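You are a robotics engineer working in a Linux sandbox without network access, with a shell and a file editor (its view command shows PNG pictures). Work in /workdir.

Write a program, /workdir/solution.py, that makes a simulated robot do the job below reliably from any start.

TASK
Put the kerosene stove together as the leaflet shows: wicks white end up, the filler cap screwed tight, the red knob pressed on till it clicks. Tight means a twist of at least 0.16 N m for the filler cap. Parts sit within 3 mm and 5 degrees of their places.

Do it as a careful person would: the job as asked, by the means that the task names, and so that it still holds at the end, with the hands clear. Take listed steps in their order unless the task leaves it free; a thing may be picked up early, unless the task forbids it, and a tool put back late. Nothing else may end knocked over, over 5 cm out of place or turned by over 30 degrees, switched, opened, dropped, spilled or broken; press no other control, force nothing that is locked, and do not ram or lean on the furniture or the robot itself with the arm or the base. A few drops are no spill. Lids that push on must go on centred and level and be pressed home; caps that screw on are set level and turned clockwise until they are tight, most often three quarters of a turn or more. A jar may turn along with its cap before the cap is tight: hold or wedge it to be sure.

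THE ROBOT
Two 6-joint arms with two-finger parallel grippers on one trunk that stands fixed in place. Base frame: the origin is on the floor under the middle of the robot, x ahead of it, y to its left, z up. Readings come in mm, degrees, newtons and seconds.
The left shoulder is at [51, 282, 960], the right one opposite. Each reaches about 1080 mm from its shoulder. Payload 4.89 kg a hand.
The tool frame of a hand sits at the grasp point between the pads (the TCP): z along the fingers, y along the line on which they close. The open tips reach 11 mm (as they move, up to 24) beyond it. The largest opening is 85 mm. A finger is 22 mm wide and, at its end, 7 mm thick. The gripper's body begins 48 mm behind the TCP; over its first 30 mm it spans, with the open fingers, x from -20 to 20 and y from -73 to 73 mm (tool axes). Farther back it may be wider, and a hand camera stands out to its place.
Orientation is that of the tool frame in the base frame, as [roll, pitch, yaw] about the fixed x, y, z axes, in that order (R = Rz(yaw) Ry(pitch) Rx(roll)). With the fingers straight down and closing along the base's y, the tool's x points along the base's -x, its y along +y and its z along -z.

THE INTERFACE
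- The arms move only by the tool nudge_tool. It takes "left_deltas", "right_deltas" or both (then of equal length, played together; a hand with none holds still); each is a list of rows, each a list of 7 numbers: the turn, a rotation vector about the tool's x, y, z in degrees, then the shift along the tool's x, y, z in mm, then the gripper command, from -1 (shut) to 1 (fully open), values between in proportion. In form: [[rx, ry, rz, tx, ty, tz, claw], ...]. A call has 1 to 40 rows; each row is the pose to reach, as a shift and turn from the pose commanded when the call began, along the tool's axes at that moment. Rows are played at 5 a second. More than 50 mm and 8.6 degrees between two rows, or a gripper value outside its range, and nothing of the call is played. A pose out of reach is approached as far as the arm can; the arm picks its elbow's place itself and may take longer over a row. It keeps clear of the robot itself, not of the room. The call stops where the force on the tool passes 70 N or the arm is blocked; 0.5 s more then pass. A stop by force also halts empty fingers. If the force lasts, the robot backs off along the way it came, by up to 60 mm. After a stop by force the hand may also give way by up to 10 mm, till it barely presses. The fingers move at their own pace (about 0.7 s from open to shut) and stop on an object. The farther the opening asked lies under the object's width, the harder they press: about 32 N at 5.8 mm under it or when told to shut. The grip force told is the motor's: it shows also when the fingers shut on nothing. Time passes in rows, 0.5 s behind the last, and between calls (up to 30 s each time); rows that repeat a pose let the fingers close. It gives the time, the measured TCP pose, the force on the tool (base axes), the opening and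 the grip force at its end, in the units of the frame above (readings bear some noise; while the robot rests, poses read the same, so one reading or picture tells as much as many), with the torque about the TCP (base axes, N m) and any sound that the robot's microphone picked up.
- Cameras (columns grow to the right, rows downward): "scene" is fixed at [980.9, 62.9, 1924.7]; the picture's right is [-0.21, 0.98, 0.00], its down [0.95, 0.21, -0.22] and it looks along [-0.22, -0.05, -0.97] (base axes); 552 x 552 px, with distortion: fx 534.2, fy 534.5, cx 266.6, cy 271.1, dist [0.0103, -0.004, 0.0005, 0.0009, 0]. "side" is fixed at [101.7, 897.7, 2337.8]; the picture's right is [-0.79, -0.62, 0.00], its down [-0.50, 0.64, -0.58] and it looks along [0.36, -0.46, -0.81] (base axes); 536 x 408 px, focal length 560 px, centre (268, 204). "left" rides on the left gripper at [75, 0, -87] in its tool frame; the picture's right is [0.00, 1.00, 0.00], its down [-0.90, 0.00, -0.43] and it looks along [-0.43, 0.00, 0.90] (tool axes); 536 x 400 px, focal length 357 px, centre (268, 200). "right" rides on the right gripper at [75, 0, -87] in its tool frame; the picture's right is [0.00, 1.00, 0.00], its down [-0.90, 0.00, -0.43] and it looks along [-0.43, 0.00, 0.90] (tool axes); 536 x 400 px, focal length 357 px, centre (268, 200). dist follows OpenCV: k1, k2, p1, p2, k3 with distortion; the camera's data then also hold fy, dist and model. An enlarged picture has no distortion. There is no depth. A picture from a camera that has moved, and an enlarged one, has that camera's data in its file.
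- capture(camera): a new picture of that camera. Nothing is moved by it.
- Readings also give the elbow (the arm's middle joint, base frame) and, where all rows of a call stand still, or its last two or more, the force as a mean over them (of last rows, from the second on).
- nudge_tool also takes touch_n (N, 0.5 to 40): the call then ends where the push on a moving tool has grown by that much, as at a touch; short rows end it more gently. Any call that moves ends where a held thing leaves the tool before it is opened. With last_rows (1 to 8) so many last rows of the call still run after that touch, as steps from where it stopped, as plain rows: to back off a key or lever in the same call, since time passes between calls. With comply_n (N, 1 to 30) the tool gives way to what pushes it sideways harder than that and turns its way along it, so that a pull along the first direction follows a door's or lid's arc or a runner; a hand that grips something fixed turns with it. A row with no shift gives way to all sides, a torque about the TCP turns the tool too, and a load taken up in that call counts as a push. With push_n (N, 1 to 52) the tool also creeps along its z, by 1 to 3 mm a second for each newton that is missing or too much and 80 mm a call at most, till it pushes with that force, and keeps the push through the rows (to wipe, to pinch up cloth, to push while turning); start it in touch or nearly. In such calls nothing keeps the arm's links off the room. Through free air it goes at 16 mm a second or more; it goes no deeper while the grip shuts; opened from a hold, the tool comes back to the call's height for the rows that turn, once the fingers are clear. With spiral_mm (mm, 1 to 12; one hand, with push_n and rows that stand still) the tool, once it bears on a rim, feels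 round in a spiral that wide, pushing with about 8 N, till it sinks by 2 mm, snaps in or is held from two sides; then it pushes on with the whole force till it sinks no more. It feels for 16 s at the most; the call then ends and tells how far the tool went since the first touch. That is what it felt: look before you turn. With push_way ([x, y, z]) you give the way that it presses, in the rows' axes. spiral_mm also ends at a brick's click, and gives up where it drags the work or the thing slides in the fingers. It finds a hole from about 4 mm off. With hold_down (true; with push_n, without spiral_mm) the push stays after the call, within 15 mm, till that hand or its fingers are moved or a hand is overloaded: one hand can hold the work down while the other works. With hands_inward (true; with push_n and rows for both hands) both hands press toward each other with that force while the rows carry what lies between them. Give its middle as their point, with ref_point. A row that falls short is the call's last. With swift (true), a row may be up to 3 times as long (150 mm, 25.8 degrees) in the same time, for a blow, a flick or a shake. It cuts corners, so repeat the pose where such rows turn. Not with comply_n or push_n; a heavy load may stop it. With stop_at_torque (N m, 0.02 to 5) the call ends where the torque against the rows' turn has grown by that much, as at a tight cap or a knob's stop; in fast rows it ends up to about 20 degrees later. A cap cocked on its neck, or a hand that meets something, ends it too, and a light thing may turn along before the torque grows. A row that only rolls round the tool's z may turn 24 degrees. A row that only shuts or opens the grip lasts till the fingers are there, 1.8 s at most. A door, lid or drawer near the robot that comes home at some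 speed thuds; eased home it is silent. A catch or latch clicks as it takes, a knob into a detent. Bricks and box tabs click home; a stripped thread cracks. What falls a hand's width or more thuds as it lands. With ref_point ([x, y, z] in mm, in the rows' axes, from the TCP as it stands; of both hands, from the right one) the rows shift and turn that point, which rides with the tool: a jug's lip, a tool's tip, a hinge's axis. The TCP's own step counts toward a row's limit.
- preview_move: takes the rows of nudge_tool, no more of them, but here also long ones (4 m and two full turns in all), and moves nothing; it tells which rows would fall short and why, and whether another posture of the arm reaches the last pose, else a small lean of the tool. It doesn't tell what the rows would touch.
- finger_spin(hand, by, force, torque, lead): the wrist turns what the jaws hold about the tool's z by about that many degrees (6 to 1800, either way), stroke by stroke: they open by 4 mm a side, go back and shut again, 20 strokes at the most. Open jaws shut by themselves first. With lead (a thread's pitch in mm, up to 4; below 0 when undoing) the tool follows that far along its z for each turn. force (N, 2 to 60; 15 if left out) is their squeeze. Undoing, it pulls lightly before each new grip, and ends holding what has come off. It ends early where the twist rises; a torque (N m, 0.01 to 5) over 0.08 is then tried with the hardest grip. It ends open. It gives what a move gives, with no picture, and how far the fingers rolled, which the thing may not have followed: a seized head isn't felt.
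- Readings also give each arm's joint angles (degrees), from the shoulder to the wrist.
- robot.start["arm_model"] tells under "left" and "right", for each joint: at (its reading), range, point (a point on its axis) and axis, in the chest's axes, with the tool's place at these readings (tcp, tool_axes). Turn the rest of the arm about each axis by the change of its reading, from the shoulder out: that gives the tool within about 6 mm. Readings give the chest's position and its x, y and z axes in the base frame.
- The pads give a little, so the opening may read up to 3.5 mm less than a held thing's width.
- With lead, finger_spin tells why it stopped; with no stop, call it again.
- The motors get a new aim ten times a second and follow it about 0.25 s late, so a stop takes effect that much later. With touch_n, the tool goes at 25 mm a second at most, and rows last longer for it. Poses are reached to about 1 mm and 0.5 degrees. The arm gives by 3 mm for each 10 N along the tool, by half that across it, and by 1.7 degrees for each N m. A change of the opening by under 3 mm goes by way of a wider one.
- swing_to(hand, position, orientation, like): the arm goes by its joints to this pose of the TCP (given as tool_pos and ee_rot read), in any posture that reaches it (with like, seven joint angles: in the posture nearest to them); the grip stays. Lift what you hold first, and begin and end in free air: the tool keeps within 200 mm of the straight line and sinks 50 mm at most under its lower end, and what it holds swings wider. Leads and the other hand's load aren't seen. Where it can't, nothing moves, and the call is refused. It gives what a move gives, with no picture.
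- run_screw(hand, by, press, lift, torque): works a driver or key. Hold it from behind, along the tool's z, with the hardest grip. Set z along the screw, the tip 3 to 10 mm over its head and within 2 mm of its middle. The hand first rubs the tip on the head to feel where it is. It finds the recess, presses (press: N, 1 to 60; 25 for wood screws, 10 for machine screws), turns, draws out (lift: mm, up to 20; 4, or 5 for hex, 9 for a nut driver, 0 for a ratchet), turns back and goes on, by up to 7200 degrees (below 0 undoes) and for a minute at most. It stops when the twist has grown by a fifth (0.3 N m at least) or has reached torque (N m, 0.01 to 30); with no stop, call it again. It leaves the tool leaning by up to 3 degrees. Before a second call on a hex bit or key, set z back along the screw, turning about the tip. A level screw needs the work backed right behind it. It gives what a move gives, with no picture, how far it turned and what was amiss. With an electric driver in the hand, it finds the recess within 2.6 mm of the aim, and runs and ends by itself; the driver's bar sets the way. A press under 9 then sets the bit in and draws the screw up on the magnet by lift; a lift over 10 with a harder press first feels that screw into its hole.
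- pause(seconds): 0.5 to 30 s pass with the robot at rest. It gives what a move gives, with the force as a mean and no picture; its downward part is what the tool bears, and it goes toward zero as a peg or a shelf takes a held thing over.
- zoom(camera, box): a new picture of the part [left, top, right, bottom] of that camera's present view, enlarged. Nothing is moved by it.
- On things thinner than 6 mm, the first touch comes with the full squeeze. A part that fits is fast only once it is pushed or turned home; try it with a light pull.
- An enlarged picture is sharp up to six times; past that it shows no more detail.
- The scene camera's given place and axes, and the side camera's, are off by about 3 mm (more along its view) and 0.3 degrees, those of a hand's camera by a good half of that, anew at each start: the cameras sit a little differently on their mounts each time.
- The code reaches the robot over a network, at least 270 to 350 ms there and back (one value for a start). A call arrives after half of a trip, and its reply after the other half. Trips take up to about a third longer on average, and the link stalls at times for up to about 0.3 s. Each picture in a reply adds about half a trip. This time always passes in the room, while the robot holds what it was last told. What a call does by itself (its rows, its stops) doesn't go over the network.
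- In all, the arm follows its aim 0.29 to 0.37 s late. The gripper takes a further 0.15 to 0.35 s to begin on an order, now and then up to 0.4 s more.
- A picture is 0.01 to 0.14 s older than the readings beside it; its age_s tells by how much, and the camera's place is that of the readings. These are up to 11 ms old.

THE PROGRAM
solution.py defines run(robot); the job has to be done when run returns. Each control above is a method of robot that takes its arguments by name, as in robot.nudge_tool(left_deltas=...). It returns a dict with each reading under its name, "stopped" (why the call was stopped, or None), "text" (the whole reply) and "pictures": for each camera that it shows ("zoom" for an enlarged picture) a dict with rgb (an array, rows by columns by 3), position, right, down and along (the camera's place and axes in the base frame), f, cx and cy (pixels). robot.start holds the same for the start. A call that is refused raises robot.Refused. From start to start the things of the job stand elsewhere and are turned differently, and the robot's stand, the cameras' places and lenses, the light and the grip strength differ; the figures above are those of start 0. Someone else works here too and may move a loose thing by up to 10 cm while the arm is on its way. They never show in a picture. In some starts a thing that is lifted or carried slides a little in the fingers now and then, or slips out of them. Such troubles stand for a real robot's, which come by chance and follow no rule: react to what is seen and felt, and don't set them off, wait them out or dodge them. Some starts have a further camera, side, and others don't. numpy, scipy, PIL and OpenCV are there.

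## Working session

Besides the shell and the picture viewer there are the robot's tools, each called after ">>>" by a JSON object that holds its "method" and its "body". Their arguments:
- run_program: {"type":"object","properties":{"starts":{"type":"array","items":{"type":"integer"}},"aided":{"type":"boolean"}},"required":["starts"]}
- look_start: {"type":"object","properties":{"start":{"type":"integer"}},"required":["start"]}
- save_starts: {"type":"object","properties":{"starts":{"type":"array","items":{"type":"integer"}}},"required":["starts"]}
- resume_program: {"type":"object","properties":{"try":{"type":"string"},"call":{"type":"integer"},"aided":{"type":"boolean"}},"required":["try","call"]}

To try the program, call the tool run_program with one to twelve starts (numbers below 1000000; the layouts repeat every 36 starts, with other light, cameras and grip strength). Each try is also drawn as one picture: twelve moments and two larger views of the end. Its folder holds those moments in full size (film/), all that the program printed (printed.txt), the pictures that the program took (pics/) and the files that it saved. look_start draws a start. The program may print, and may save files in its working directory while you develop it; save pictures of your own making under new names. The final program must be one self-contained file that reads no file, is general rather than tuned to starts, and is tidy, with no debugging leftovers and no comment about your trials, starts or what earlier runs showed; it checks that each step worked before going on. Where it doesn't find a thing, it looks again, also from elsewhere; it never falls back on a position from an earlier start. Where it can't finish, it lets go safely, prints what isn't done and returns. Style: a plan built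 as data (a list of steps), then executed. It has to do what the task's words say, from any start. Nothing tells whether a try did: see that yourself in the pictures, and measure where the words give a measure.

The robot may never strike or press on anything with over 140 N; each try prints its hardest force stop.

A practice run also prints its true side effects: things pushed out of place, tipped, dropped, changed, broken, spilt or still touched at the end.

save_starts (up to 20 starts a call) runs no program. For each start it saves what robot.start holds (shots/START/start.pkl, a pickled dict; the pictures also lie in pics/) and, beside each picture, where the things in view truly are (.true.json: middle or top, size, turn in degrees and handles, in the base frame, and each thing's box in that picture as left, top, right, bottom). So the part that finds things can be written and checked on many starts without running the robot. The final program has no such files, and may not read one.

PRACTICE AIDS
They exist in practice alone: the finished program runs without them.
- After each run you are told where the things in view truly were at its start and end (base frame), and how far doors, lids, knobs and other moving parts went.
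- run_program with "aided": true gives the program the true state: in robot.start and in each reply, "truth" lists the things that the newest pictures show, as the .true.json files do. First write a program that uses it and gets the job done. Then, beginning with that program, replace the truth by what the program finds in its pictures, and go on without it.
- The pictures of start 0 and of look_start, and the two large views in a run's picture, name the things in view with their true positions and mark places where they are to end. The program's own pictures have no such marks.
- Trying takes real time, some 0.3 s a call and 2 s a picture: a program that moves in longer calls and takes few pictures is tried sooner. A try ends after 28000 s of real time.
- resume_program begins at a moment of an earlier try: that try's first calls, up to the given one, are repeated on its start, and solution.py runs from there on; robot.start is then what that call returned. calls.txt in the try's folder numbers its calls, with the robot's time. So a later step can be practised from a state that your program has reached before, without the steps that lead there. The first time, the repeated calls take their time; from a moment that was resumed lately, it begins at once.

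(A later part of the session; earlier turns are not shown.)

View /workdir/runs/051_start27/film.png

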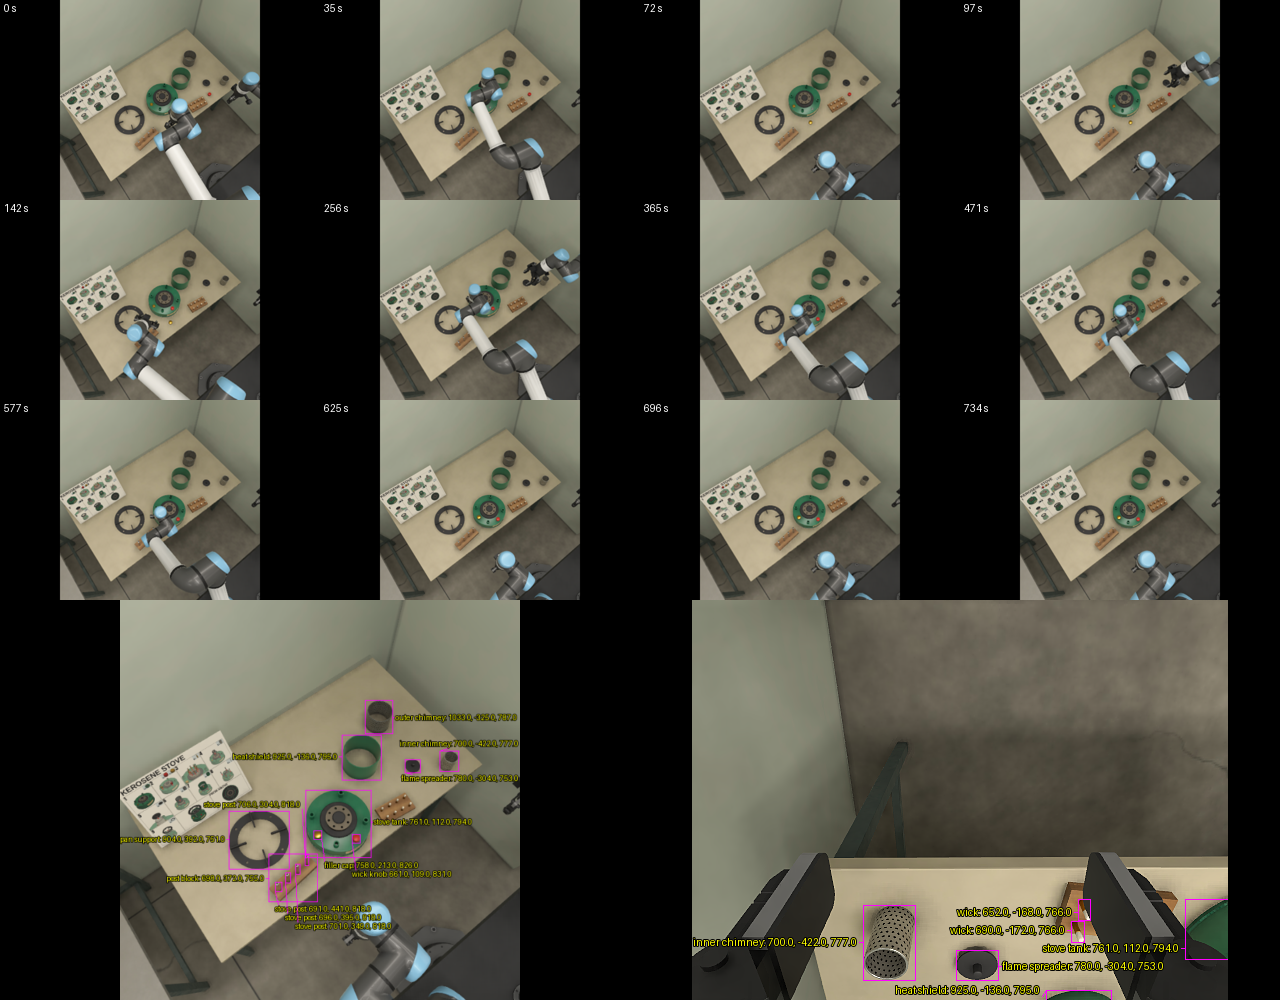

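```bash
cd /workdir; cat src/p5_job.py
```

```text
# -------------------------------------------------------------------------------------- the job

@dataclass(frozen=True, eq=False)
class Seat:
    """Where a part belongs on the tank."""
    kind: Kind
    place: np.ndarray           # of its foot, in the tank's frame
    entry: float                # how much higher its foot meets the seat's edge
    fasten: Callable            # brings it home from there, and tells whether it got there


class Job(Bench):
    TRIES = 12

    def attempt(self, step):
        """Does a step; after each trouble it looks at the table anew and goes on from there."""
        for notes in (self.doubted, *(arm.balked for arm in self.arms)):
            notes.clear()
        for tries in range(self.TRIES):
            try:
                if tries:
                    self.empty_hands()
                    self.survey()
                    self.bring_tank()
                step.action(self, *step.arguments)
                return True
            except (Trouble, Missing, self.robot.Refused) as trouble:
                print(f'{step.title}: {trouble}')
                if isinstance(trouble, Missing):
                    break
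        return False

    def empty_hands(self):
        """Puts what is held back where it came from, or else on a free place."""
        for arm in self.arms:
            thing = arm.load
            if thing is self.tank:
                self.set_down(arm)
            elif thing:
                try:
                    self.put(arm, *thing.source)
                    if thing.astray:
                        arm.balked.append(arm.pose)
                except Trouble:
                    if arm.load:
                        self.lay_down(arm)

    def give_up(self):
        for action in (self.empty_hands, self.clear_hands):
            try:
                action()
            except (Trouble, self.robot.Refused) as trouble:
                print(f'letting go: {trouble}')

    # -- taking things up and putting them down

    def plan_grasp(self, thing, goal, grip, lift, arms=None):
        """The arm, tool pose and tilt that suit a thing's place and its goal, if it has one; or None."""
        kind, holds, best = thing.kind, end_holds if grip.endwise else side_holds, (np.inf, None)
        clutter, at_goal = Clutter(self.placed()), Clutter(self.placed(but=thing))
        for arm in arms or self.arms:
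            for tilt, hold in holds(thing, grip):
                cost, frames = 0.3 * abs(tilt) + 0.02 * flat(thing.pose.p - arm.base), equals(kind, thing.pose)
                if cost > best[0]:
                    break
                if kind in RODS and lies(thing.pose):
                    # Both fingers have to be equally high, or one meets the table first.
                    frames = frames[::len(frames) // 2]
                if kind is TANK:
                    carry = goal @ thing.pose.inverse()
                    frames = [frame for frame in frames
                              if clutter.best_tool(arm, [carry @ frame], hold, grip.release, thing, lift)[1]]
                elif goal:
                    above = max(thing.pose.p[2] + lift - goal.p[2], 0)
                    cost += at_goal.best_tool(arm, equals(kind, goal), hold, grip.release, thing, above)[0]
                more, tool = clutter.best_tool(arm, frames, hold, grip.approach, thing, min(lift, 130))
                if cost + more < best[0]:
                    best = cost + more, (arm, tool, tilt)
        last_resort = goal and grip in SPARE_GRIPS.get(kind, ())
        return best[1] if best[0] < (160 if last_resort else 130) else None

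    def could_grasp(self, thing, pose, goal, grip, level):
        """Whether a thing could be gripped and lifted to that level if it were in that pose."""
        now, (thing.on, thing.place) = (thing.on, thing.place), (None, pose)
        plan = self.plan_grasp(thing, goal, grip, level - pose.p[2])
        thing.on, thing.place = now
        return plan is not None

    def spare_grips(self, thing, pose):
        """The grips by which a part in that pose could be lifted."""
        grips = [replace(thing.kind.grip, tilts=ALL_TILTS), *SPARE_GRIPS.get(thing.kind, []) * lies(pose)]
        return [grip for grip in grips if self.could_grasp(thing, pose, None, grip, pose.p[2] + self.hop(thing))]

    @staticmethod
    def hop(thing):
        """How high a part has to be lifted on its way to another place on the table."""
        return 10 if thing.stands else 60

    def grasp(self, thing, goal, grip, lift):
        """Looks at a thing from above and from close by, then grips it. Gives the arm that holds it."""
        kind = thing.kind
        if thing.astray:
            self.confirm(thing, self.close_views(thing, thing.points()))
        plan = self.plan_grasp(thing, goal, grip, lift)
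        if plan is None:
            raise Trouble(f'there is no way to grip the {kind.name}')
        (arm, tool, tilt), axis = plan, thing.pose.R[:, 2]
        if not arm.calibrated:
            self.calibrate(arm)
        hover = (max(kind.height - grip.tips, 0) + 22) * way_off(kind, thing.pose, tool)
        self.travel(arm, tool.shifted(hover), gap=grip.approach)
        for _ in range(2):
            low = arm.aim.p[2] < tool.p[2] + hover[2] + 10
            view = self.look(arm)
            for each in filter(None, (thing.on, thing)) if low else [thing.on or thing]:
                if self.match(each, [view]).extent(each.pose) > 20 or (low and each is thing):
                    self.confirm(each, [view])
            if thing.pose.R[:, 2] @ axis < 0:
                raise Trouble(f'the {kind.name} is upside down')
            self.check_neighbours(thing, view)
            tool = (self.plan_grasp(thing, goal, replace(grip, tilts=(tilt,)), lift, [arm]) or plan)[1]
            if abs(heading_of(tool) - heading_of(arm.aim)) > 12 or flat(tool.p + hover - arm.aim.p) > 15:
                self.travel(arm, tool.shifted(hover))
            self.descend(arm, tool.shifted(hover))
            if low:
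                break
        stopped = arm.move(tool.shifted(hover - 12 * unit(hover)), tool, step=5, touch_n=4)
        if stopped and np.linalg.norm(arm.pose.p - tool.p) > 4:
            arm.balked.append(tool)
            arm.go(tool.shifted(hover), step=12)
            raise Trouble(f'the fingers met something above the {kind.name}')
        if kind in RODS and lies(thing.pose) and (stopped or arm.rise(-6, step=1, rest=0, touch_n=2)):
            arm.rise(arm.force[2] / 3 + tip_reach(grip.width) - tip_reach(grip.approach))
        if kind in TUBES and thing.pose.R[:, 2] @ tool.R[:, 2] > 0:
            thing.note(kind.reversed(thing.pose), None)
        seen = arm.pose.inverse() @ thing.pose
        arm.move(gap=0, rest=2)
        if not -2 < arm.opening - grip.width < 3 + 0.05 * abs(tilt):
            arm.move(gap=grip.approach, rest=2)
            arm.go(tool.shifted(hover), step=12)
            raise Trouble(f'the fingers did not close on the {kind.name}')
        pinch = (tool.inverse() @ thing.pose).p[1]
        arm.take(thing, Pose(np.array([seen.p[0], pinch, seen.p[2]]), seen.R), grip)
        return arm

    def draw_out(self, arm):
        """Lifts what was just gripped clear of the hole that it may stand in."""
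        if arm.rise(32, step=6, rest=0, touch_n=12):
            thing = arm.load
            arm.rise(arm.force[2] * 0.4)
            self.let_go(arm, *thing.source)
            raise Trouble(f'the {thing.kind.name} is stuck')

    def tool_for(self, arm, pose, lift):
        """The best tool pose that has the held part in that pose."""
        thing = arm.load
        tool = Clutter(self.placed()).best_tool(arm, equals(thing.kind, pose), thing.place.inverse(),
                                                arm.grip.release, thing, lift)[1]
        if tool is None:
            raise Trouble(f'the place for the {thing.kind.name} is out of reach')
        return tool

    def height_over(self, arm, pose):
        return arm.load.pose.p[2] - pose.p[2]

    def lower(self, arm, pose, force=3.0):
        """Down until the held part bears on something. Tells how high over that pose it is then."""
        if not arm.rise(-self.height_over(arm, pose) - 9, step=1.5, rest=0, touch_n=force):
            raise Trouble(f'the {arm.load.kind.name} meets nothing to stand on')
        return self.height_over(arm, pose)

    def enter(self, arm, pose, rest=2.5):
        """Lowers the held part into or onto its fit, feeling round for it if it stands on the rim."""
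        if any(self.lower(arm, pose, 4) < rest for _ in range(2)):
            return True
        arm.move(rest=3, push_n=8, spiral_mm=4, push_way=[float(v) for v in arm.aim.R.T @ -UP])
        return self.lower(arm, pose, 4) < 9

    def let_go(self, arm, on, place):
        """Opens the fingers and draws them off the thing, which is now at that place."""
        thing = arm.release()
        thing.on, thing.place, kind = on, place, thing.kind
        arm.move(gap=arm.grip.release, rest=2)
        arm.go(arm.aim.shifted((kind.height - arm.grip.tips + 25) * way_off(kind, thing.pose, arm.aim)), step=12)

    def set_down(self, arm):
        """Sets the held thing on the table under it, just as it hangs in the hand."""
        thing = arm.load
        arm.rise(TABLE - thing.points()[:, 2].min() - 12, step=3, rest=0, touch_n=3)
        self.let_go(arm, None, on_table(thing.pose) if thing.pose.lean < 10 else thing.pose)

    def lay_down(self, arm):
        """Leaves the held thing on a free place within easy reach, to be looked for there."""
        thing = arm.load
        foot = np.array([*thing.middle[:2], thing.points()[:, 2].min() - 25])
        places, rooms = self.free_places(thing, thing.pose)
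        if not len(places):
            raise Trouble(f'there is no free place for the {thing.kind.name}')
        spares = [arm.spare(arm.aim.shifted(place - foot)) for place in places]
        merits = 3 * np.minimum(spares, 50) + np.minimum(rooms, 50) - 0.2 * flat(places - foot)
        tool = arm.aim.shifted(places[merits.argmax()] - foot)
        self.travel(arm, tool)
        self.descend(arm, tool)
        self.set_down(arm)
        thing.lost = True

    def put(self, arm, on, place):
        """Carries the held part to a place and leaves it there."""
        thing, pose = arm.load, on.pose @ place if on else place
        tool = self.tool_for(arm, pose, 10).shifted(28 * UP)
        goal = tool @ thing.place
        self.travel(arm, tool)
        if thing.kind.size > 20:
            self.measure(thing, [self.look(arm, thing.points())], needed=0.7)
        self.descend(arm, goal @ thing.place.inverse())
        if on and thing.kind in RODS:
            self.enter(arm, pose)
        else:
            self.lower(arm, pose)
        self.let_go(arm, on, place)

    def free_places(self, thing, pose):
        """The places for a thing that is turned as in that pose, and the room that it has at each.

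        If it is too heavy or too far away to be lifted over others, these are places to which it can be slid.
        """
        kind, start = thing.kind, np.array([*thing.middle[:2], TABLE])
        slid = thing.stands and (kind is TANK or flat(start - self.nearest_arm(start).base) > 880)
        places = start + lattice(x=(200, 8), y=(200, 8))[:, :3] * (1 if slid else 2.5)
        spots = places + (pose(line(ORIGIN, 2 * kind.middle, 5)) - pose(kind.middle))[:, None]
        low, high = np.add([[self.edge + 8, -480], [self.edge + WORK_DEPTH, 480]], [[kind.radius], [-kind.radius]])
        low, high = np.minimum(low, start[:2] - 1), np.maximum(high, start[:2] + 1)
        free = np.all((spots[..., :2] > low) & (spots[..., :2] < high), (0, 2))
        ways = start + np.linspace(0, 1, 12)[:, None, None] * (places - start)
        rooms = [spots[..., 0].min(0) - self.edge - kind.radius]
        for other in (other for other in self.placed(but=thing) if other.on is None):
            rooms.append(other.room(spots).min(0) - kind.radius)
            if slid:
                now = other.room(start) - kind.radius - 1
                free &= (rooms[-1] > min(32, now)) & (other.room(ways) - kind.radius > min(12, now)).all(0)
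        room = np.min(rooms, 0)
        if not slid:
            free &= room > np.clip(room[free].max(initial=0) - 5, 4, 20)
        return places[free], room[free]

    def better_places(self, thing, pose):
        """A few free places for a part that are roomy and easy to reach, the best first."""
        (places, room), base = self.free_places(thing, pose), self.nearest_arm(thing.pose.p).base
        cost = np.maximum(flat(places - base), 880) + 0.3 * flat(places - thing.pose.p) - np.minimum(room, 70)
        places = places[np.argsort(cost)]
        return places[apart(places, 30)[:6]]

    def better_poses(self, thing):
        """Poses on free places in which a part may be easier to grip, the best first."""
        kind = thing.kind
        postures = [standing(ORIGIN, thing.pose.yaw)] if kind not in RODS or thing.stands else []
        if not thing.stands and not kind.symmetry:
            postures += [kind.lying(ORIGIN, heading) for heading in (150, -150, 180, 120, -120, 90, -90)]
        return [posture.shifted(place) for posture in postures for place in self.better_places(thing, posture)]

    def shift(self, thing, goals):
        """Takes a part to the first of these poses that it can be taken to. Tells whether there was one."""
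        grips = self.spare_grips(thing, thing.pose)
        for goal in goals if grips else ():
            for grip in grips:
                if self.plan_grasp(thing, goal, grip, self.hop(thing)):
                    arm = self.grasp(thing, goal, grip, self.hop(thing))
                    arm.go(arm.aim.shifted(10 * UP), step=6, rest=0)
                    self.put(arm, None, goal)
                    return True
        return False

    def make_room(self, thing):
        """Moves a part that leaves the fingers no room at this one. Tells whether there was such a part."""
        def frees(pose):
            now, other.place = other.place, pose
            free = other.room(thing.points()).min() > 20 and self.spare_grips(thing, thing.pose)
            other.place = now
            return free

        near = [other for other in self.placed(but=thing)
                if other.stands and other.kind.grip and other is not self.tank and other.room(thing.middle) < 150]
        for other in near:
            in_the_way = not frees(other.place) and frees(Pose(ORIGIN))
            if in_the_way and self.shift(other, filter(frees, self.better_poses(other))):
                return True
        return False

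    def rearrange(self, thing, suits):
        """Takes a part that is too far, too crowded or lies too awkwardly for its grip to a pose that suits."""
        kind, goals = thing.kind, self.better_poses(thing)
        if self.shift(thing, chain(filter(suits, goals), goals)) or self.make_room(thing):
< truncated lines 295-297 >
...f.haul(thing)
        elif kind in RODS and lies(thing.pose):
            self.drag(thing)
        else:
            raise Trouble(f'there is no way to grip the {kind.name}')

    def strokes_needed(self, thing, stroke):
        """How many such strokes it takes to get a rod to where it can be gripped."""
        solids, on_tank = Clutter(self.placed(but=thing)).solids, self.tank.room(thing.middle) < 0
        for count in range(1, 7):
            later = Thing(thing.kind, thing.pose.shifted(count * stroke))
            axis = later.pose(line(ORIGIN, 2 * thing.kind.middle))
            room = min(solid.clearance(pose.inverse()(axis)).min() for _, pose, solid, _ in solids)
            if room < -4 or later.middle[0] < self.edge + 25 or (on_tank and self.tank.room(later.middle) > -12):
                break
            if self.spare_grips(thing, later.pose):
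                return count
        return np.inf

    def drag(self, thing):
        """Draws a rod that lies too near something a little way along its length, under the shut finger tips."""
        kind, arm, clutter, options = thing.kind, self.nearest_arm(thing.middle), Clutter(self.placed()), []
        for way in (polar(length, bearing(thing.pose.R[:, 2])) for length in (30, -30)):
            spot, strokes = thing.middle + kind.size / 3 * unit(way), self.strokes_needed(thing, way)
            frames = [standing(spot + kind.radius * UP, heading) for heading in range(0, 360, 10)]
            for tilt, offset in ((0, 0), (0, 5), (0, -5), (8, -5), (-8, 5), (14, -5), (-14, 5)):
                hold = Pose(ORIGIN, tool_axes(0, tilt)) @ Pose(-np.array([offset, 0, tip_reach(0)]))
                cost, tool = clutter.best_tool(arm, frames, hold, 0, thing, 40)
                if tool and strokes < np.inf and cost + clutter.crowding(arm, tool.shifted(way), 0, thing) < 200:
                    options.append((cost + abs(tilt) + 200 * strokes, tool, way))
        if not options:
            raise Trouble(f'there is no way to get at the {kind.name}')
        _, tool, way = min(options, key=lambda option: option[0])
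        self.travel(arm, tool @ Pose(-30 * UP), gap=1)
        self.descend(arm, tool @ Pose(-30 * UP))
        arm.move(tool @ Pose(4 * UP), step=2, touch_n=2)
        arm.move(arm.aim.shifted(way), step=4, push_n=3)
        arm.go(arm.aim @ Pose(-40 * UP), step=10)
        thing.place = thing.place.shifted(way)
        self.confirm(thing, self.close_views(thing, thing.points()))

    def haul(self, thing):
        """Fetches a far tube by its near wall. The hand leans across it, so it swings up as the fingers shut."""
        def out_of_reach(goal):
            return Clutter(self.placed()).best_tool(arm, equals(kind, goal), pinch, gap, thing, 10)[0] > 130

        kind, arm, gap = thing.kind, self.nearest_arm(thing.pose.p), 56
        clutter, options = Clutter(self.placed()), []
        for _, pinch in side_holds(thing, replace(kind.grip, tilts=(0,))):
            rim, side = np.array([0, pinch.p[1], kind.height]), np.sign(pinch.p[1])
            for lean, turn in product((25, 35, 45, 52), range(-40, 41, 10)):
                frame = standing(thing.pose.p, bearing(thing.pose.p - arm.base) + 90 * side + turn)
                tool = frame @ moved(pinch, np.array([0, 0, 0, -side * lean, 0, 0]), rim)
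                if arm.spare(tool.shifted(40 * UP)) > 3:
                    options.append((lean + clutter.crowding(arm, tool, gap, thing), tool, pinch))
        cost, tool, pinch = min(options, key=lambda option: option[0], default=(np.inf, None, None))
        if cost > 130:
            raise Trouble(f'the {kind.name} is out of reach')
        self.travel(arm, tool.shifted(40 * UP), gap=gap)
        planned = thing.pose.p
        self.confirm(thing, [self.look(arm)])
        self.descend(arm, tool.shifted(thing.pose.p - planned))
        arm.move(gap=0, rest=2)
        arm.take(thing, pinch.inverse(), kind.grip)
        goals = map(standing, self.better_places(thing, Pose(ORIGIN)))
        thing.source = None, min(goals, key=out_of_reach, default=thing.source[1])
        self.put(arm, *thing.source)

    def bring_tank(self):
        """Moves and turns the tank, if need be, so that both hands reach it well."""
        def strain(places):
            return sum(np.maximum(flat(places - arm.base) - 865, 0) ** 2 for arm in self.arms) ** 0.5

        def neck_reach(pose):
            return min(flat(pose(NECK) - arm.base) for arm in self.arms)

        if not any(arm.calibrated for arm in self.arms):
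            self.calibrate(self.nearest_arm(self.tank.pose.p))
        for slides in range(0 if WICK in self.fitted() else 10):
            pose, (places, _) = self.tank.pose, self.free_places(self.tank, self.tank.pose)
            distances = flat(places - pose.p)
            cost = strain(places) + 0.1 * distances
            place = places[cost.argmin()]
            if strain(pose.p) - strain(place) < 20 or strain(pose.p) < 35:
                place = pose.p
            turn = next((turn for turn in sorted(range(-170, 180, 10), key=abs) if CAP in self.fitted()
                         or neck_reach(standing(place, pose.yaw + turn)) < 880 + 2 * slides), 0)
            if turn == 0 and place is pose.p:
                return
            if turn and flat(place - pose.p) < 30:
                # The fingers can turn it only while it slides.
                place = places[(cost + 10 * np.maximum(50 - distances, 0)).argmin()]
            goals = [standing(place, pose.yaw + np.clip(turn, -most, most)) for most in (40, 20, 0)]
            self.slide_tank(next((goal for goal in goals if self.plan_grasp(self.tank, goal, TANK.grip, 10)),
                                 goals[-1]))

    def slide_tank(self, goal):
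        """Slides the tank to another place, taking some of its weight off the table. It may lag in its turn."""
        arm = self.grasp(self.tank, goal, TANK.grip, 10)
        end, turn = goal @ self.tank.pose.inverse() @ arm.aim, wrap(goal.yaw - self.tank.pose.yaw)
        arm.go(arm.aim.shifted(5.5 * UP), step=3)
        arm.go(end.shifted(5.5 * UP), step=8, rest=2)
        arm.go(end, step=3)
        self.let_go(arm, None, goal)
        view = self.look(arm)
        lags = np.arange(min(-turn, 0) - 8, max(-turn, 0) + 9, 8)
        self.tank.place = self.match(self.tank, [view]).fit_standing(goal, 12, lags)
        self.confirm(self.tank, [view])

    # -- fitting a part

    def hover_heights(self, seat):
        """The heights over its seat at which a held part is lined up."""
        if seat.kind in (OUTER, SHIELD):
            inside = self.seat_pose(seat)(np.vstack([circle(r, 0) for r in (1, 25, seat.kind.radius - 5)]))
            return [Clutter(self.placed()).headroom(inside, 2), seat.entry + 9]
        return [seat.entry + 12]

    def pick(self, seat):
        """Takes up a part for this seat. Gives the arm that holds it."""
        kind, goal = seat.kind, self.seat_pose(seat)
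        free = [thing for thing in self.things if thing.kind is kind and thing.seat in (None, seat)]
        # One that fell on the tank is in the way; any other is easier to grip when the rest are gone.
        stock = [thing for thing in free if self.tank.room(thing.middle) < 0] or free
        stock.sort(key=lambda thing: (thing.on is None, thing.pose.p[0] + 0.3 * abs(thing.pose.p[1])))
        level = goal.p[2] + max(self.hover_heights(seat)[0], 50)
        for _ in range(6):
            for thing in stock:
                if self.plan_grasp(thing, goal, kind.grip, level - thing.pose.p[2]):
                    arm = self.grasp(thing, goal, kind.grip, level - thing.pose.p[2])
                    for each in free:
                        each.seat = seat if each is thing else None
                    self.draw_out(arm)
                    return arm
            self.rearrange(stock[0], lambda pose: self.could_grasp(stock[0], pose, goal, kind.grip, level))
        raise Trouble(f'there is no way to grip the {kind.name}')

    def both_views(self, arm, thing):
        """Pictures of a part and its seat from the working hand and from the side, agreeing on the tank."""
        seat = thing.seat
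        points = np.vstack([thing.points(), self.seat_pose(seat)(circle(32, seat.entry))])
        own, side = (self.match(self.tank, [self.look(each, points)]) for each in (arm, self.other(arm)))
        tank = own.refine(self.tank.pose, (1, 1, 0, 0, 0, 0.2), self.tank.pose.p, (1.5, 0.8))
        if own.support(tank) > 0.5:
            self.tank.place = tank
        elif own.extent(tank) > 60:
            self.confirm(self.tank, own.views + side.views)
        seen = side.refine(self.tank.pose, (1, 1, 0.5, 0, 0, 0), self.tank.pose.p, (1.5, 0.8))
        if side.support(seen) > 0.5:
            side.views[0].told = side.views[0].told.shifted(self.tank.pose.p - seen.p)
        return own.views + side.views

    def tool_over(self, arm, height):
        """The tool pose near the present one that has the held part upright and that high over its seat."""
        thing = arm.load
        frames, hold = equals(thing.kind, self.seat_pose(thing.seat)), thing.place.inverse()
        if thing.kind.symmetry:
            tool = min((frame @ hold for frame in frames), key=lambda tool: -np.trace(tool.R.T @ arm.pose.R))
        else:
            tool = standing(frames[0].p, thing.pose.yaw) @ hold
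        return tool.shifted(height * UP)

    def align(self, arm, height):
        """Brings the held part, as the cameras see it, straight over its seat."""
        thing, seat = arm.load, arm.load.seat

        def askew():
            part, goal = thing.pose, self.seat_pose(seat)
            twist = abs(wrap(4 * (part.yaw - goal.yaw))) / 2 if seat.kind.symmetry else 0
            return max(flat(part.p - goal.p), 0.6 * part.lean, twist)

        for _ in range(4):
            self.confirm(thing, self.both_views(arm, thing))
            error = askew()
            for _ in range(3):
                if askew() > (0.55 if height < seat.entry + 20 else 1.5):
                    arm.correct(self.tool_over(arm, height))
            if error < 3:
                return
        raise Trouble(f'the {thing.kind.name} does not stay still in the hand')

    def rest_on(self, arm, pose):
        return any(self.lower(arm, pose, force) < 2 for force in (3, 2))

    def click_on(self, arm, pose):
        """Presses the knob down its spindle until it snaps. If no snap is heard, a light pull tells."""
        self.lower(arm, pose)
        for _ in range(12):
            if arm.hears('snap', 'click'):
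                return True
            if arm.force[2] > 15:
                break
            arm.rise(-2.5, step=2.5, rest=1)
        for _ in range(24):
            if self.height_over(arm, pose) > 1.5:
                break
            if arm.force[2] < -3.5:
                return True
            arm.rise(1.0, step=1.0, rest=2)
        return False

    def screw_on(self, arm, pose):
        """Sets the cap on its neck and turns it until it is tight. A cap that binds early is undone."""
        if not self.enter(arm, pose, 9):
            return False
        turned, tight = 0.0, False
        while not tight and turned < 2800:
            rolled, tight = arm.spin(720, torque=0.25)
            turned += rolled if tight else 720
        if tight and turned >= 270:
            return True
        if tight:
            arm.spin(-turned - 120)
        arm.move(gap=0, rest=2)
        return False

    def mount(self, arm):
        """Carries the held part to its seat, brings it home there and lets it go."""
        seat = arm.load.seat
        heights = self.hover_heights(seat)
        self.travel(arm, self.tool_for(arm, self.seat_pose(seat), heights[0]).shifted(heights[0] * UP))
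        self.watch(self.other(arm))
        for height in heights:
            self.descend(arm, self.tool_over(arm, height))
            self.align(arm, height)
        for _ in range(4):
            if seat.fasten(self, arm, self.seat_pose(seat)):
                self.let_go(arm, self.tank, standing(seat.place))
                return
            arm.rise(heights[-1] - self.height_over(arm, self.seat_pose(seat)), step=4)
            self.align(arm, heights[-1])
        raise Trouble(f'the {seat.kind.name} does not go onto its seat')

    def sits(self, arm, thing):
        """Whether a part is seen to sit in its place."""
        if not self.measure(thing, self.both_views(arm, thing)):
            return False
        off = np.linalg.norm(thing.place(thing.kind.middle) - thing.kind.middle - thing.seat.place)
        return off < 3 and np.radians(thing.pose.lean) * thing.kind.size < 2.5

    def fit(self, seat):
        """Takes a part, sets it on its seat, and checks that it sits there."""
        for thing in self.things:
            if thing.seat is seat and flat(thing.pose.p - self.seat_pose(seat).p) < 5 and thing.pose.lean < 10:
                arm = self.nearest_arm(thing.pose.p)
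                thing.note(thing.pose, self.tank)
                self.travel(arm, arm.viewpoint(thing.pose.p, 170 + seat.kind.height, 0, 10), gap=85)
                self.watch(self.other(arm))
                if self.sits(arm, thing):
                    return
        arm = self.pick(seat)
        thing = arm.load
        self.mount(arm)
        if not self.sits(arm, thing):
            raise Trouble(f'the {seat.kind.name} does not sit right')


@dataclass(frozen=True)
class Step:
    title: str
    action: Callable
    arguments: tuple = ()


def fitting(title, *seat):
    return Step(title, Job.fit, (Seat(*seat),))


PLAN = [
    Step('find the parts', Job.survey),
    Step('bring the tank within reach', Job.bring_tank),
    Step('calibrate the hand cameras', Job.calibrate_cameras),
    fitting('press the red knob on', KNOB, SPINDLE + 81.2 * UP, 12.3, Job.click_on),
    fitting('screw the filler cap on', CAP, NECK + 79.0 * UP, 10.3, Job.screw_on),
    Step('bring the tank within reach', Job.bring_tank),
    *(fitting(f'put wick {k + 1} in', WICK, hole + 85 * UP, 15.3, Job.enter) for k, hole in enumerate(WICK_HOLES)),
    fitting('set the inner chimney on', INNER, 100.3 * UP, 7.7, Job.rest_on),
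    fitting('set the flame spreader on', SPREADER, 167.3 * UP, 8.0, Job.rest_on),
    fitting('set the outer chimney on', OUTER, 85.0 * UP, 15.3, Job.rest_on),
    fitting('set the heat shield on', SHIELD, 75.3 * UP, 10.0, Job.rest_on),
    *(fitting(f'put post {k + 1} in', POST, socket + 75.3 * UP, 30.0, Job.enter) for k, socket in enumerate(SOCKETS)),
    fitting('lay the pan support on', RING, 211.0 * UP, 10.0, Job.rest_on),
    Step('take the hands away', Job.clear_hands),
]


def run(robot):
    job = Job(robot)
    for index, step in enumerate(PLAN):
        if not job.attempt(step):
            job.give_up()
            print('Not done: ' + '; '.join(rest.title for rest in PLAN[index:]))
            return
    print('The stove is put together.')
```

```bash
cd /workdir; cat src/p4_bench.py; cut -c1-150 runs/051_start27/calls.txt | head -120; ls runs/051_start27/pics | head -100 | grep png | tr '\n' ' '
```

```text
# ------------------------------------------------------------------------- knowing what is where

class Bench:
    """The arms and the things on the table: getting about among them, and seeing where they are."""
    LOOSE = (TANK, SHIELD, RING, WICK_BLOCK, POST_BLOCK, KNOB, CAP, SPREADER, OUTER, INNER)
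    STORES = {WICK_BLOCK: (WICK, WICK_STORE), POST_BLOCK: (POST, POST_STORE)}

    def __init__(self, robot):
        self.robot = robot
        self.arms = [Arm(robot, 'left'), Arm(robot, 'right')]
        self.whole_scene = View(robot.start['pictures']['scene'])
        self.edge, self.scene_error, self.doubted = None, np.zeros(3), set()
        self.things = [Thing(kind) for kind in self.LOOSE]
        self.tank = self.things[0]
        for block in self.things[:]:
            kind, places = self.STORES.get(block.kind, (None, []))
            self.things += [Thing(kind, standing(place), block) for place in places]

    def other(self, arm):
        return self.arms[arm is self.arms[0]]

    def nearest_arm(self, point):
        return min(self.arms, key=lambda arm: flat(point - arm.base))

    def placed(self, but=None):
        """The things whose place is known and that are not in a hand."""
        return [thing for thing in self.things if thing.known
                and not any(each.held or each is but for each in filter(None, (thing, thing.on)))]

    def fitted(self):
        return {thing.kind for thing in self.things if thing.on is self.tank}

    def seat_pose(self, seat):
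        return self.tank.pose @ standing(seat.place)

    # -- getting about

    def travel(self, arm, goal, gap=None):
        """Goes up and across until it is over the goal, high over all that stands near the way."""
        other, start, gap = self.other(arm), arm.aim, gap or arm.gap
        count = 2 + int(max(strides(start, goal, 30), abs(heading_of(goal) - heading_of(start)) / 7))
        way = [start, *(arm.drawn_in(between(start, goal, share)) for share in np.linspace(0, 1, count)[1:])]
        hand = line(ORIGIN, -240 * UP, 3)
        room = cdist(np.vstack([pose(hand) for pose in way[count // 2:]])[:, :2], other.pose(hand)[:, :2]).min()
        if not other.load and (room < 175 or arm.side * (goal.p[1] - other.pose.p[1]) < 100):
            self.park(other)
        points = np.vstack(hand_points(round(arm.opening if arm.load else max(gap, arm.gap))))
        if arm.load:
            points = np.vstack([points, arm.load.place(arm.load.kind.points())])
        clutter = Clutter(self.placed())
        level = max(pose.p[2] + clutter.headroom(pose(points), 120) for pose in way)
        if any(thing.lost for thing in self.things):
            level = max(level, TABLE + 280)
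        # A stretched arm gets higher if its way bends towards the shoulder.
        bend = np.outer(np.sin(np.linspace(0, np.pi, count)), unit((arm.base - goal.p) * [1, 1, 0]))
        for by in (0, 30, 80, 160, 240):
            path = [arm.raised(pose.shifted(by * inward), level) for pose, inward in zip(way, bend)]
            lack = max((clutter.headroom(pose(points), 6) for pose in path[2:-2]), default=0)
            if lack < 1:
                break
        if lack > 11:
            raise Trouble(f'the {arm.name} hand does not reach high enough')
        if path[0].p[2] > start.p[2] + 2:
            arm.go(path[0], step=30, rest=0)
        arm.go(*path[1:], gap=gap, step=32 if arm.load else 48)

    def descend(self, arm, goal):
        """Comes down slowly, ready to stop at a touch."""
        if np.linalg.norm(goal.p - arm.aim.p) > 1:
            arm.go(goal, step=5, touch_n=4)

    def park(self, arm):
        if flat(arm.aim.p - arm.parking().p) > 20:
            self.travel(arm, arm.parking())

    def clear_hands(self):
        for arm in self.arms:
            self.park(arm)

    def watch(self, arm):
        """Takes the idle hand to where its camera sees the stove from the side, clear of the other."""
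        other = self.other(arm)
        busy = np.vstack([other.pose(np.vstack(hand_points(round(other.opening)))), other.wrist_points(other.pose)])
        busy = np.vstack([busy + z * UP for z in (0, -60, -120)])
        for distance in range(450, 800, 50):
            axes = tool_axes(-60 * arm.side, 33)
            goal = Pose(self.tank.pose.p + 150 * UP - axes @ CAMERA_MOUNT([0, 0, distance]), axes)
            if cdist(busy, goal(hand_points(85)[0])).min() > 50:
                break
        if np.linalg.norm(arm.aim.p - goal.p) > 25:
            self.travel(arm, goal, gap=85)
        self.confirm(self.tank, [self.look(arm, self.tank.points())])

    # -- taking pictures

    def look(self, arm, points=None):
        view = arm.look(points)
        view.hide(self.other(arm).bodies())
        return view

    def look_down(self, points, offset=0, tilt=-15):
        """A picture of these points, taken from high up by the nearer hand."""
        middle = points.mean(0)
        arm = self.nearest_arm(middle)
        self.travel(arm, arm.viewpoint(middle, 380, offset, tilt), gap=85)
        return self.look(arm, points)

    def look_from_afar(self, points=None):
        """A picture from the fixed camera, enlarged to these points if any are given."""
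        self.clear_hands()
        box = None if points is None else zoom_box(self.whole_scene.project(points), self.whole_scene.size, 6)
        view = View(photograph(self.robot, 'scene', box))
        view.told = view.told.shifted(-self.scene_error)
        return view

    # -- measuring

    def match(self, thing, views):
        others = [other for other in self.things
                  if other.known and other is not thing and flat(other.pose.p - thing.pose.p) < 400]
        return Match(thing.kind, views, others)

    def measure(self, thing, views, needed=0.45):
        """Notes where exactly a thing is. Tells whether it was seen."""
        match, pose = self.match(thing, views), thing.pose
        if thing.held:
            pose = match.fit_free(pose, thing.on.pose([0, 0, 15]))
        elif thing.on is self.tank:
            pose = match.fit_free(pose, pose.p)
            if pose.p[2] < thing.pose.p[2] - 6 or match.extent(pose) < 0.5 * match.extent(thing.pose):
                # A fit that is sunk in something has only met the rim of an empty hole, or a neighbour.
                return False
        elif thing.on:
            pose = match.fit_stored(pose)
        elif thing.stands:
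            pose = match.best(*(match.fit_standing(on_table(pose), reach) for reach in (1.5, 12)))
            if thing is self.tank and not views[0].arm and INNER not in self.fitted():
                pose = match.fit_turn(pose)
            if views[0].arm and match.hollow_foot(thing.kind.reversed(pose)) > 0.15:
                pose = thing.kind.reversed(pose)
        elif len(views) == 1:
            pose = match.fit_across(pose)
        else:
            return self.make_out(thing, pose, views)
        seen = match.support(pose) > needed
        if seen:
            thing.note(pose, thing.on)
        return seen

    def make_out(self, thing, pose, views):
        """Notes how a thing lies, near that pose and either way round. Tells whether it was seen."""
        kind = thing.kind
        match = Match(kind, views, [other for other in self.placed(but=thing) if flat(other.pose.p - pose.p) < 400])
        starts = [pose, match.fit_lying(pose)] if kind in RODS and pose.lean > 55 else [pose]
        fits = [match.right_way_round(start) for start in starts]
        while len(fits) < 5 and max(map(match.support, fits)) < 0.75:
            fits.append(match.right_way_round(match.roam(fits[:1] + fits[-1:])))
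        pose = max(fits, key=match.likelihood)
        covered = match.extent(pose) < 0.55 * Match(kind, views).extent(pose)
        faint = match.support(pose) + 0.3 * match.point_and_foot(pose) < (0.5 if kind in CHIMNEYS else 0.6)
        if kind.sunk(pose) or covered or faint or match.surface(pose) < 0.3:
            return False
        thing.on, thing.place, thing.lost = None, pose, False
        return True

    def confirm(self, thing, views):
        if not self.measure(thing, views):
            thing.lost = not thing.held
            raise Trouble(f'the {thing.kind.name} is not where it was expected')

    def check_neighbours(self, target, view):
        """Makes sure that nothing near the target has been moved, as far as the picture shows."""
        for thing in self.placed(but=target.on or target):
            if thing.stands and thing not in self.doubted and thing.room(target.pose.p) < 220:
                match = self.match(thing, [view])
                if match.extent(thing.pose) > 30 and match.support(match.fit_standing(thing.pose, 9)) < 0.35:
                    self.doubted.add(thing)
                    raise Trouble(f'the {thing.kind.name} seems to have been moved')

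    def calibrate(self, arm):
        """Finds how the hand's camera sits on its mount, from several views of the tank."""
        first, matches, poses = not any(each.calibrated for each in self.arms), [], []
        self.park(self.other(arm))
        for height, *stand in ((100, 300, 0, 0), (100, 215, -50, 0), (100, 195, 0, 25), (100, 215, 50, 0),
                               (150, 450, -60 * arm.side - bearing(self.tank.pose.p - arm.base), 33)):
            self.travel(arm, arm.viewpoint(self.tank.pose.p + height * UP, *stand), gap=85)
            match = self.match(self.tank, [self.look(arm, self.tank.pose(circle(124, 100)))])
            guess, reach = (on_table(poses[0]), 12) if poses else (self.tank.pose, 27)
            # Until the camera is calibrated, the table may seem higher or lower than it is.
            pose = match.best(*(match.fit_standing(guess.shifted(z * UP), reach) for z in (0, -4, 4, -8, 8)))
            poses.append(match.refine(pose, (3, 3, 3, 0.5, 0.5, 2), pose.p + 100 * UP))
            matches.append(match)
            if match.support(poses[-1]) < 0.5:
                self.tank.lost = True
                raise Trouble('the tank is not where it was expected')
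        start, amounts = on_table(poses[0]), np.zeros(9)

        def apply(x):
            arm.mount_error = Pose(3 * x[:3], rotation(0.3 * x[3:6]))
            return moved(start, np.array([*(10 * x[6:8]), 0, 0, 0, 2 * x[8]]), start.p)

        for reach in (1.0, 0.8, 0.6):
            sightings = [seen for match, pose in zip(matches, poses) for seen in match.sightings(pose, reach)]
            amounts = least_squares(lambda x: np.append(Match.misses(apply(x), sightings), 0.7 * x),
                                    amounts, loss='soft_l1' if reach == 1 else 'cauchy', f_scale=0.4).x
            poses = [apply(amounts)] * len(matches)
        if min(match.support(poses[0]) for match in matches) < 0.6:
            arm.mount_error = Pose(ORIGIN)
            raise Trouble('the views of the tank do not agree')
        arm.calibrated = True
        if first:
            self.scene_error = self.tank.pose.p - poses[0].p
            for thing in self.placed():
                if thing.on is None:
                    thing.place = thing.place.shifted(-self.scene_error)
        self.tank.place = poses[0]

    def calibrate_cameras(self):
        for arm in self.arms:
            if not arm.calibrated:
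                self.calibrate(arm)

    # -- finding

    def is_at(self, thing, on, place, look):
        """Tells whether the views that look gives show a thing at that place, and notes it if so."""
        before = thing.on, thing.place
        thing.on, thing.place, thing.lost = on, place, False
        if not self.measure(thing, look(thing.points()), needed=0.4 if thing is self.tank else 0.55):
            thing.on, thing.place, thing.lost = *before, True
        return not thing.lost

    def survey(self):
        """Checks in the fixed camera all that should stand on the table, and seeks what is missing."""
        def look(points):
            return [self.look_from_afar(np.vstack([points - 15, points + 15]))]

        survey = Survey(self.look_from_afar())
        self.edge = survey.edge
        loose = [thing for thing in self.things if thing.kind in self.LOOSE and (thing.lost or thing.stands)]
        for thing in loose:
            before = Thing(thing.kind, thing.place)
            seen = not thing.lost and self.is_at(thing, None, thing.place, look)
            if seen and flat(thing.points() - before.points()).max() < 4:
                # So small a shift is within what this camera may be off by.
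                thing.place = before.place
        for thing in loose:
            others = [other for other in self.placed() if other.on is None]
            for pose in survey.guesses(thing.kind, others) if thing.lost else ():
                if self.is_at(thing, None, self.as_before(thing, pose), look):
                    break
        for thing in self.things:
            if thing.lost:
                self.seek(thing)
            for arm in self.arms:
                arm.side_room = max(arm.side_room, arm.side * thing.middle[1] + WALL_GAP)

    def as_before(self, thing, pose):
        """A pose found from afar, turned as the thing was before where its looks do not tell."""
        if thing.place is None:
            return pose
        if thing is self.tank:
            return standing(pose.p, thing.place.yaw)
        if thing.kind.symmetry == 180 and abs(wrap(pose.yaw - thing.place.yaw)) > 90:
            return pose @ standing(ORIGIN, 180)
        return pose

    def close_views(self, thing, points):
        """Pictures of these points of a thing from the sides on which the other things cover them least."""
        def covered(stand):
            eye = self.nearest_arm(middle).viewpoint(middle, 380, *stand)(CAMERA_MOUNT.p)
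            return round(np.any([other.covers(eye, points, 0) for other in self.placed(but=thing)], 0).mean(), 1)

        middle, count = points.mean(0), 3 if all(arm.calibrated for arm in self.arms) else 1
        stands = sorted([(0, -15), (-45, 10), (45, 10), (-75, -10), (75, -10), (-80, 20), (80, 20)], key=covered)
        return [self.look_down(np.vstack([points - 25, points + 25]), *stand) for stand in stands[:count]]

    def seek(self, thing):
        """Finds a lost thing: where it came from, on its seat, or else however and wherever it lies."""
        kind, near = thing.kind, thing.pose.p if thing.place else np.array([self.edge + 250, 0, TABLE])
        places = [thing.source] if thing.source else []
        if thing.place and (thing.on or thing.stands):
            places.append((thing.on, thing.place))
        if thing.seat and flat(self.seat_pose(thing.seat).p - near) < 60:
            places.append((self.tank, standing(thing.seat.place)))
        for on, place in places:
            pose = on.pose @ place if on else place
            views = self.close_views(thing, pose(kind.points()))
            if self.is_at(thing, on, place, lambda points: views):
                return
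            if self.make_out(thing, Match(kind, views, self.placed()).roam(kind.wedged(pose)), views):
                return
        tiles = [np.array([x, y, TABLE])
                 for x in np.arange(self.edge + 55, 1200, TILE) for y in np.arange(-600, 601, TILE)]
        tiles.sort(key=lambda tile: flat(tile - near))
        rounds = [(self.look_from_afar, tiles[:9]), (self.look_down, tiles[:9]), (self.look_from_afar, tiles[9:25]),
                  (self.look_from_afar, tiles[25:]), (self.look_down, tiles[9:25])]
        for look, some in rounds:
            leads = sorted((self.lead(thing, look, tile) for tile in some), key=lambda lead: -lead[0])
            distinct = apart([pose(kind.middle) for score, pose, _ in leads if score > 0.5], 0.6 * kind.size)
            if any(self.follow(thing, *leads[index][1:]) for index in distinct[:4]):
                return
        raise Missing(f'the {kind.name} is not found')

    def lead(self, thing, look, tile):
        """What looks most like a thing in this tile of the table: its score, its pose and the eye."""
        def score(pose):
            return match.merit(pose, 1.2) + max(Match(kind, [view], others).surface(pose), 0)

        kind, reach, others = thing.kind, TILE / 2 + thing.kind.size, self.placed()
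        view = look(tile + np.vstack([circle(1.3 * reach, z) for z in (0, 90)]))
        match, eye, step = Match(kind, [view]), view.camera.p, np.clip(np.degrees(3 / kind.size), 3, 15)
        alike, fits = [other for other in others if abs(other.kind.radius - kind.radius) < 2.5], []
        for place in (tile, tile + 75 * UP):
            motions = lattice(x=(TILE / 2 + 4, 2), y=(TILE / 2 + 4, 2))
            for other in alike:
                motions = motions[~other.covers(eye, eye + 1.5 * (place + motions[:, :3] - eye), 3)]
            poses = [standing(place, yaw) for yaw in np.arange(0, kind.symmetry or 1, step)]
            if not kind.symmetry:
                poses += [kind.lying(place, heading) for heading in np.arange(0, 360, step)]
            if kind is WICK:
                poses += [kind.lying(place, heading, 30) for heading in np.arange(0, 360, 2 * step)]
            fits += [match.search([pose], motions, place, 1.2) for pose in poses]
        near = lattice(x=(2, 1), y=(2, 1), rz=(step / 2, step / 4))
        fits = [match.search([pose], near, pose(kind.middle), 1.2) for pose in sorted(fits, key=score)[-12:]]
        pose = max(fits, key=score)
        return score(pose), pose, eye

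    def follow(self, thing, pose, eye):
        """Tells whether a lead, which may be off along the ray from its eye, is the thing itself."""
        kind, middle = thing.kind, pose(thing.kind.middle)
        ray = (middle - eye) / (middle - eye)[2]
        poses = [pose.shifted(z * ray) for z in np.arange(0, 130, 15.0) + TABLE - pose(kind.points())[:, 2].min()]
        views = self.close_views(thing, np.vstack([each(kind.points()) for each in (poses[0], poses[-1])]))
        pitches = (0, -20, 20, -40, 40, -60, 60) if lies(pose) else (0,)
        poses = [kind.turned(each, rotation(pitch * pose.R[:, 1])) for each in poses for pitch in pitches]
        return self.make_out(thing, Match(kind, views).roam(poses), views)
1 2.8 s nudge_tool
2 5.2 s nudge_tool
3 5.5 s capture
4 6.5 s zoom
5 7.9 s zoom
6 8.8 s zoom
7 9.8 s zoom
8 10.7 s zoom
9 11.5 s zoom
10 12.3 s zoom
11 13.0 s zoom
12 13.9 s zoom
13 15.1 s zoom
14 19.9 s nudge_tool
15 20.2 s zoom
16 26.0 s nudge_tool
17 26.3 s capture
18 30.4 s nudge_tool
19 30.7 s capture
20 34.8 s nudge_tool
21 35.1 s capture
22 40.2 s nudge_tool
23 40.5 s zoom
24 46.1 s nudge_tool
25 46.4 s capture
26 49.4 s nudge_tool
27 49.7 s capture
28 52.9 s nudge_tool
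29 55.4 s nudge_tool
30 56.9 s nudge_tool
31 59.1 s nudge_tool
32 60.6 s nudge_tool
33 62.7 s nudge_tool
34 64.5 s nudge_tool
35 64.8 s capture
36 67.0 s nudge_tool
37 71.8 s nudge_tool
38 76.8 s nudge_tool
39 77.2 s zoom
40 83.1 s nudge_tool
41 83.4 s capture
42 87.6 s nudge_tool
43 88.0 s capture
44 92.2 s nudge_tool
45 92.5 s capture
46 97.1 s nudge_tool
47 97.4 s zoom
48 102.6 s nudge_tool
49 102.9 s capture
50 106.1 s nudge_tool
51 106.4 s capture
52 109.4 s nudge_tool
53 111.3 s nudge_tool
54 113.5 s nudge_tool
55 115.2 s nudge_tool
56 118.7 s nudge_tool
57 122.0 s nudge_tool
58 122.3 s zoom
59 124.8 s nudge_tool
60 125.1 s zoom
61 125.6 s zoom
62 127.3 s nudge_tool
63 132.0 s nudge_tool
64 133.7 s nudge_tool
65 135.7 s nudge_tool
66 136.0 s zoom
67 136.4 s zoom
68 142.0 s nudge_tool
69 145.6 s nudge_tool
70 145.9 s capture
71 152.3 s nudge_tool
72 152.6 s capture
73 155.7 s nudge_tool
74 157.4 s nudge_tool
75 159.6 s nudge_tool
76 161.6 s nudge_tool
77 164.6 s nudge_tool
78 168.3 s nudge_tool
79 168.7 s zoom
80 172.9 s nudge_tool
81 173.3 s zoom
82 173.7 s zoom
83 175.4 s nudge_tool
84 176.7 s nudge_tool
85 178.2 s nudge_tool
86 181.0 s nudge_tool
87 182.5 s nudge_tool
88 200.5 s nudge_tool
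89 202.1 s nudge_tool
90 255.8 s finger_spin
91 294.1 s finger_spin
92 296.1 s nudge_tool
93 297.8 s nudge_tool
94 298.1 s zoom
95 298.6 s zoom
96 301.7 s nudge_tool
97 306.3 s nudge_tool
98 310.1 s nudge_tool
99 310.4 s capture
100 310.9 s zoom
101 312.5 s zoom
102 313.1 s zoom
103 313.8 s zoom
104 314.4 s zoom
105 314.9 s zoom
106 315.5 s zoom
107 316.1 s zoom
108 321.3 s nudge_tool
109 321.6 s capture
110 324.6 s nudge_tool
111 324.9 s capture
112 328.0 s nudge_tool
113 330.6 s nudge_tool
114 332.1 s nudge_tool
115 335.8 s nudge_tool
116 337.4 s nudge_tool
117 339.1 s nudge_tool
118 340.8 s nudge_tool
119 341.1 s capture
120 343.4 s nudge_tool
000_left.png 000_right.png 000_scene.png 000_side.png 004_scene.png 005_zoom.png 006_zoom.png 007_zoom.png 008_zoom.png 009_zoom.png 011_zoom.png 012_zoom.png 013_zoom.png 014_zoom.png 015_zoom.png 018_zoom.png 021_left.png 023_left.png 026_left.png 029_zoom.png 032_left.png 034_left.png 045_left.png 051_zoom.png 054_right.png 056_right.png 059_right.png 061_zoom.png 065_right.png 067_right.png 076_zoom.png 078_zoom.png 080_zoom.png 086_zoom.png 087_zoom.png 091_left.png 094_left.png 102_zoom.png 105_zoom.png 106_zoom.png 122_zoom.png 123_zoom.png 128_scene.png 129_zoom.png 130_zoom.png 131_zoom.png 132_zoom.png 133_zoom.png 134_zoom.png 135_zoom.png 
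```

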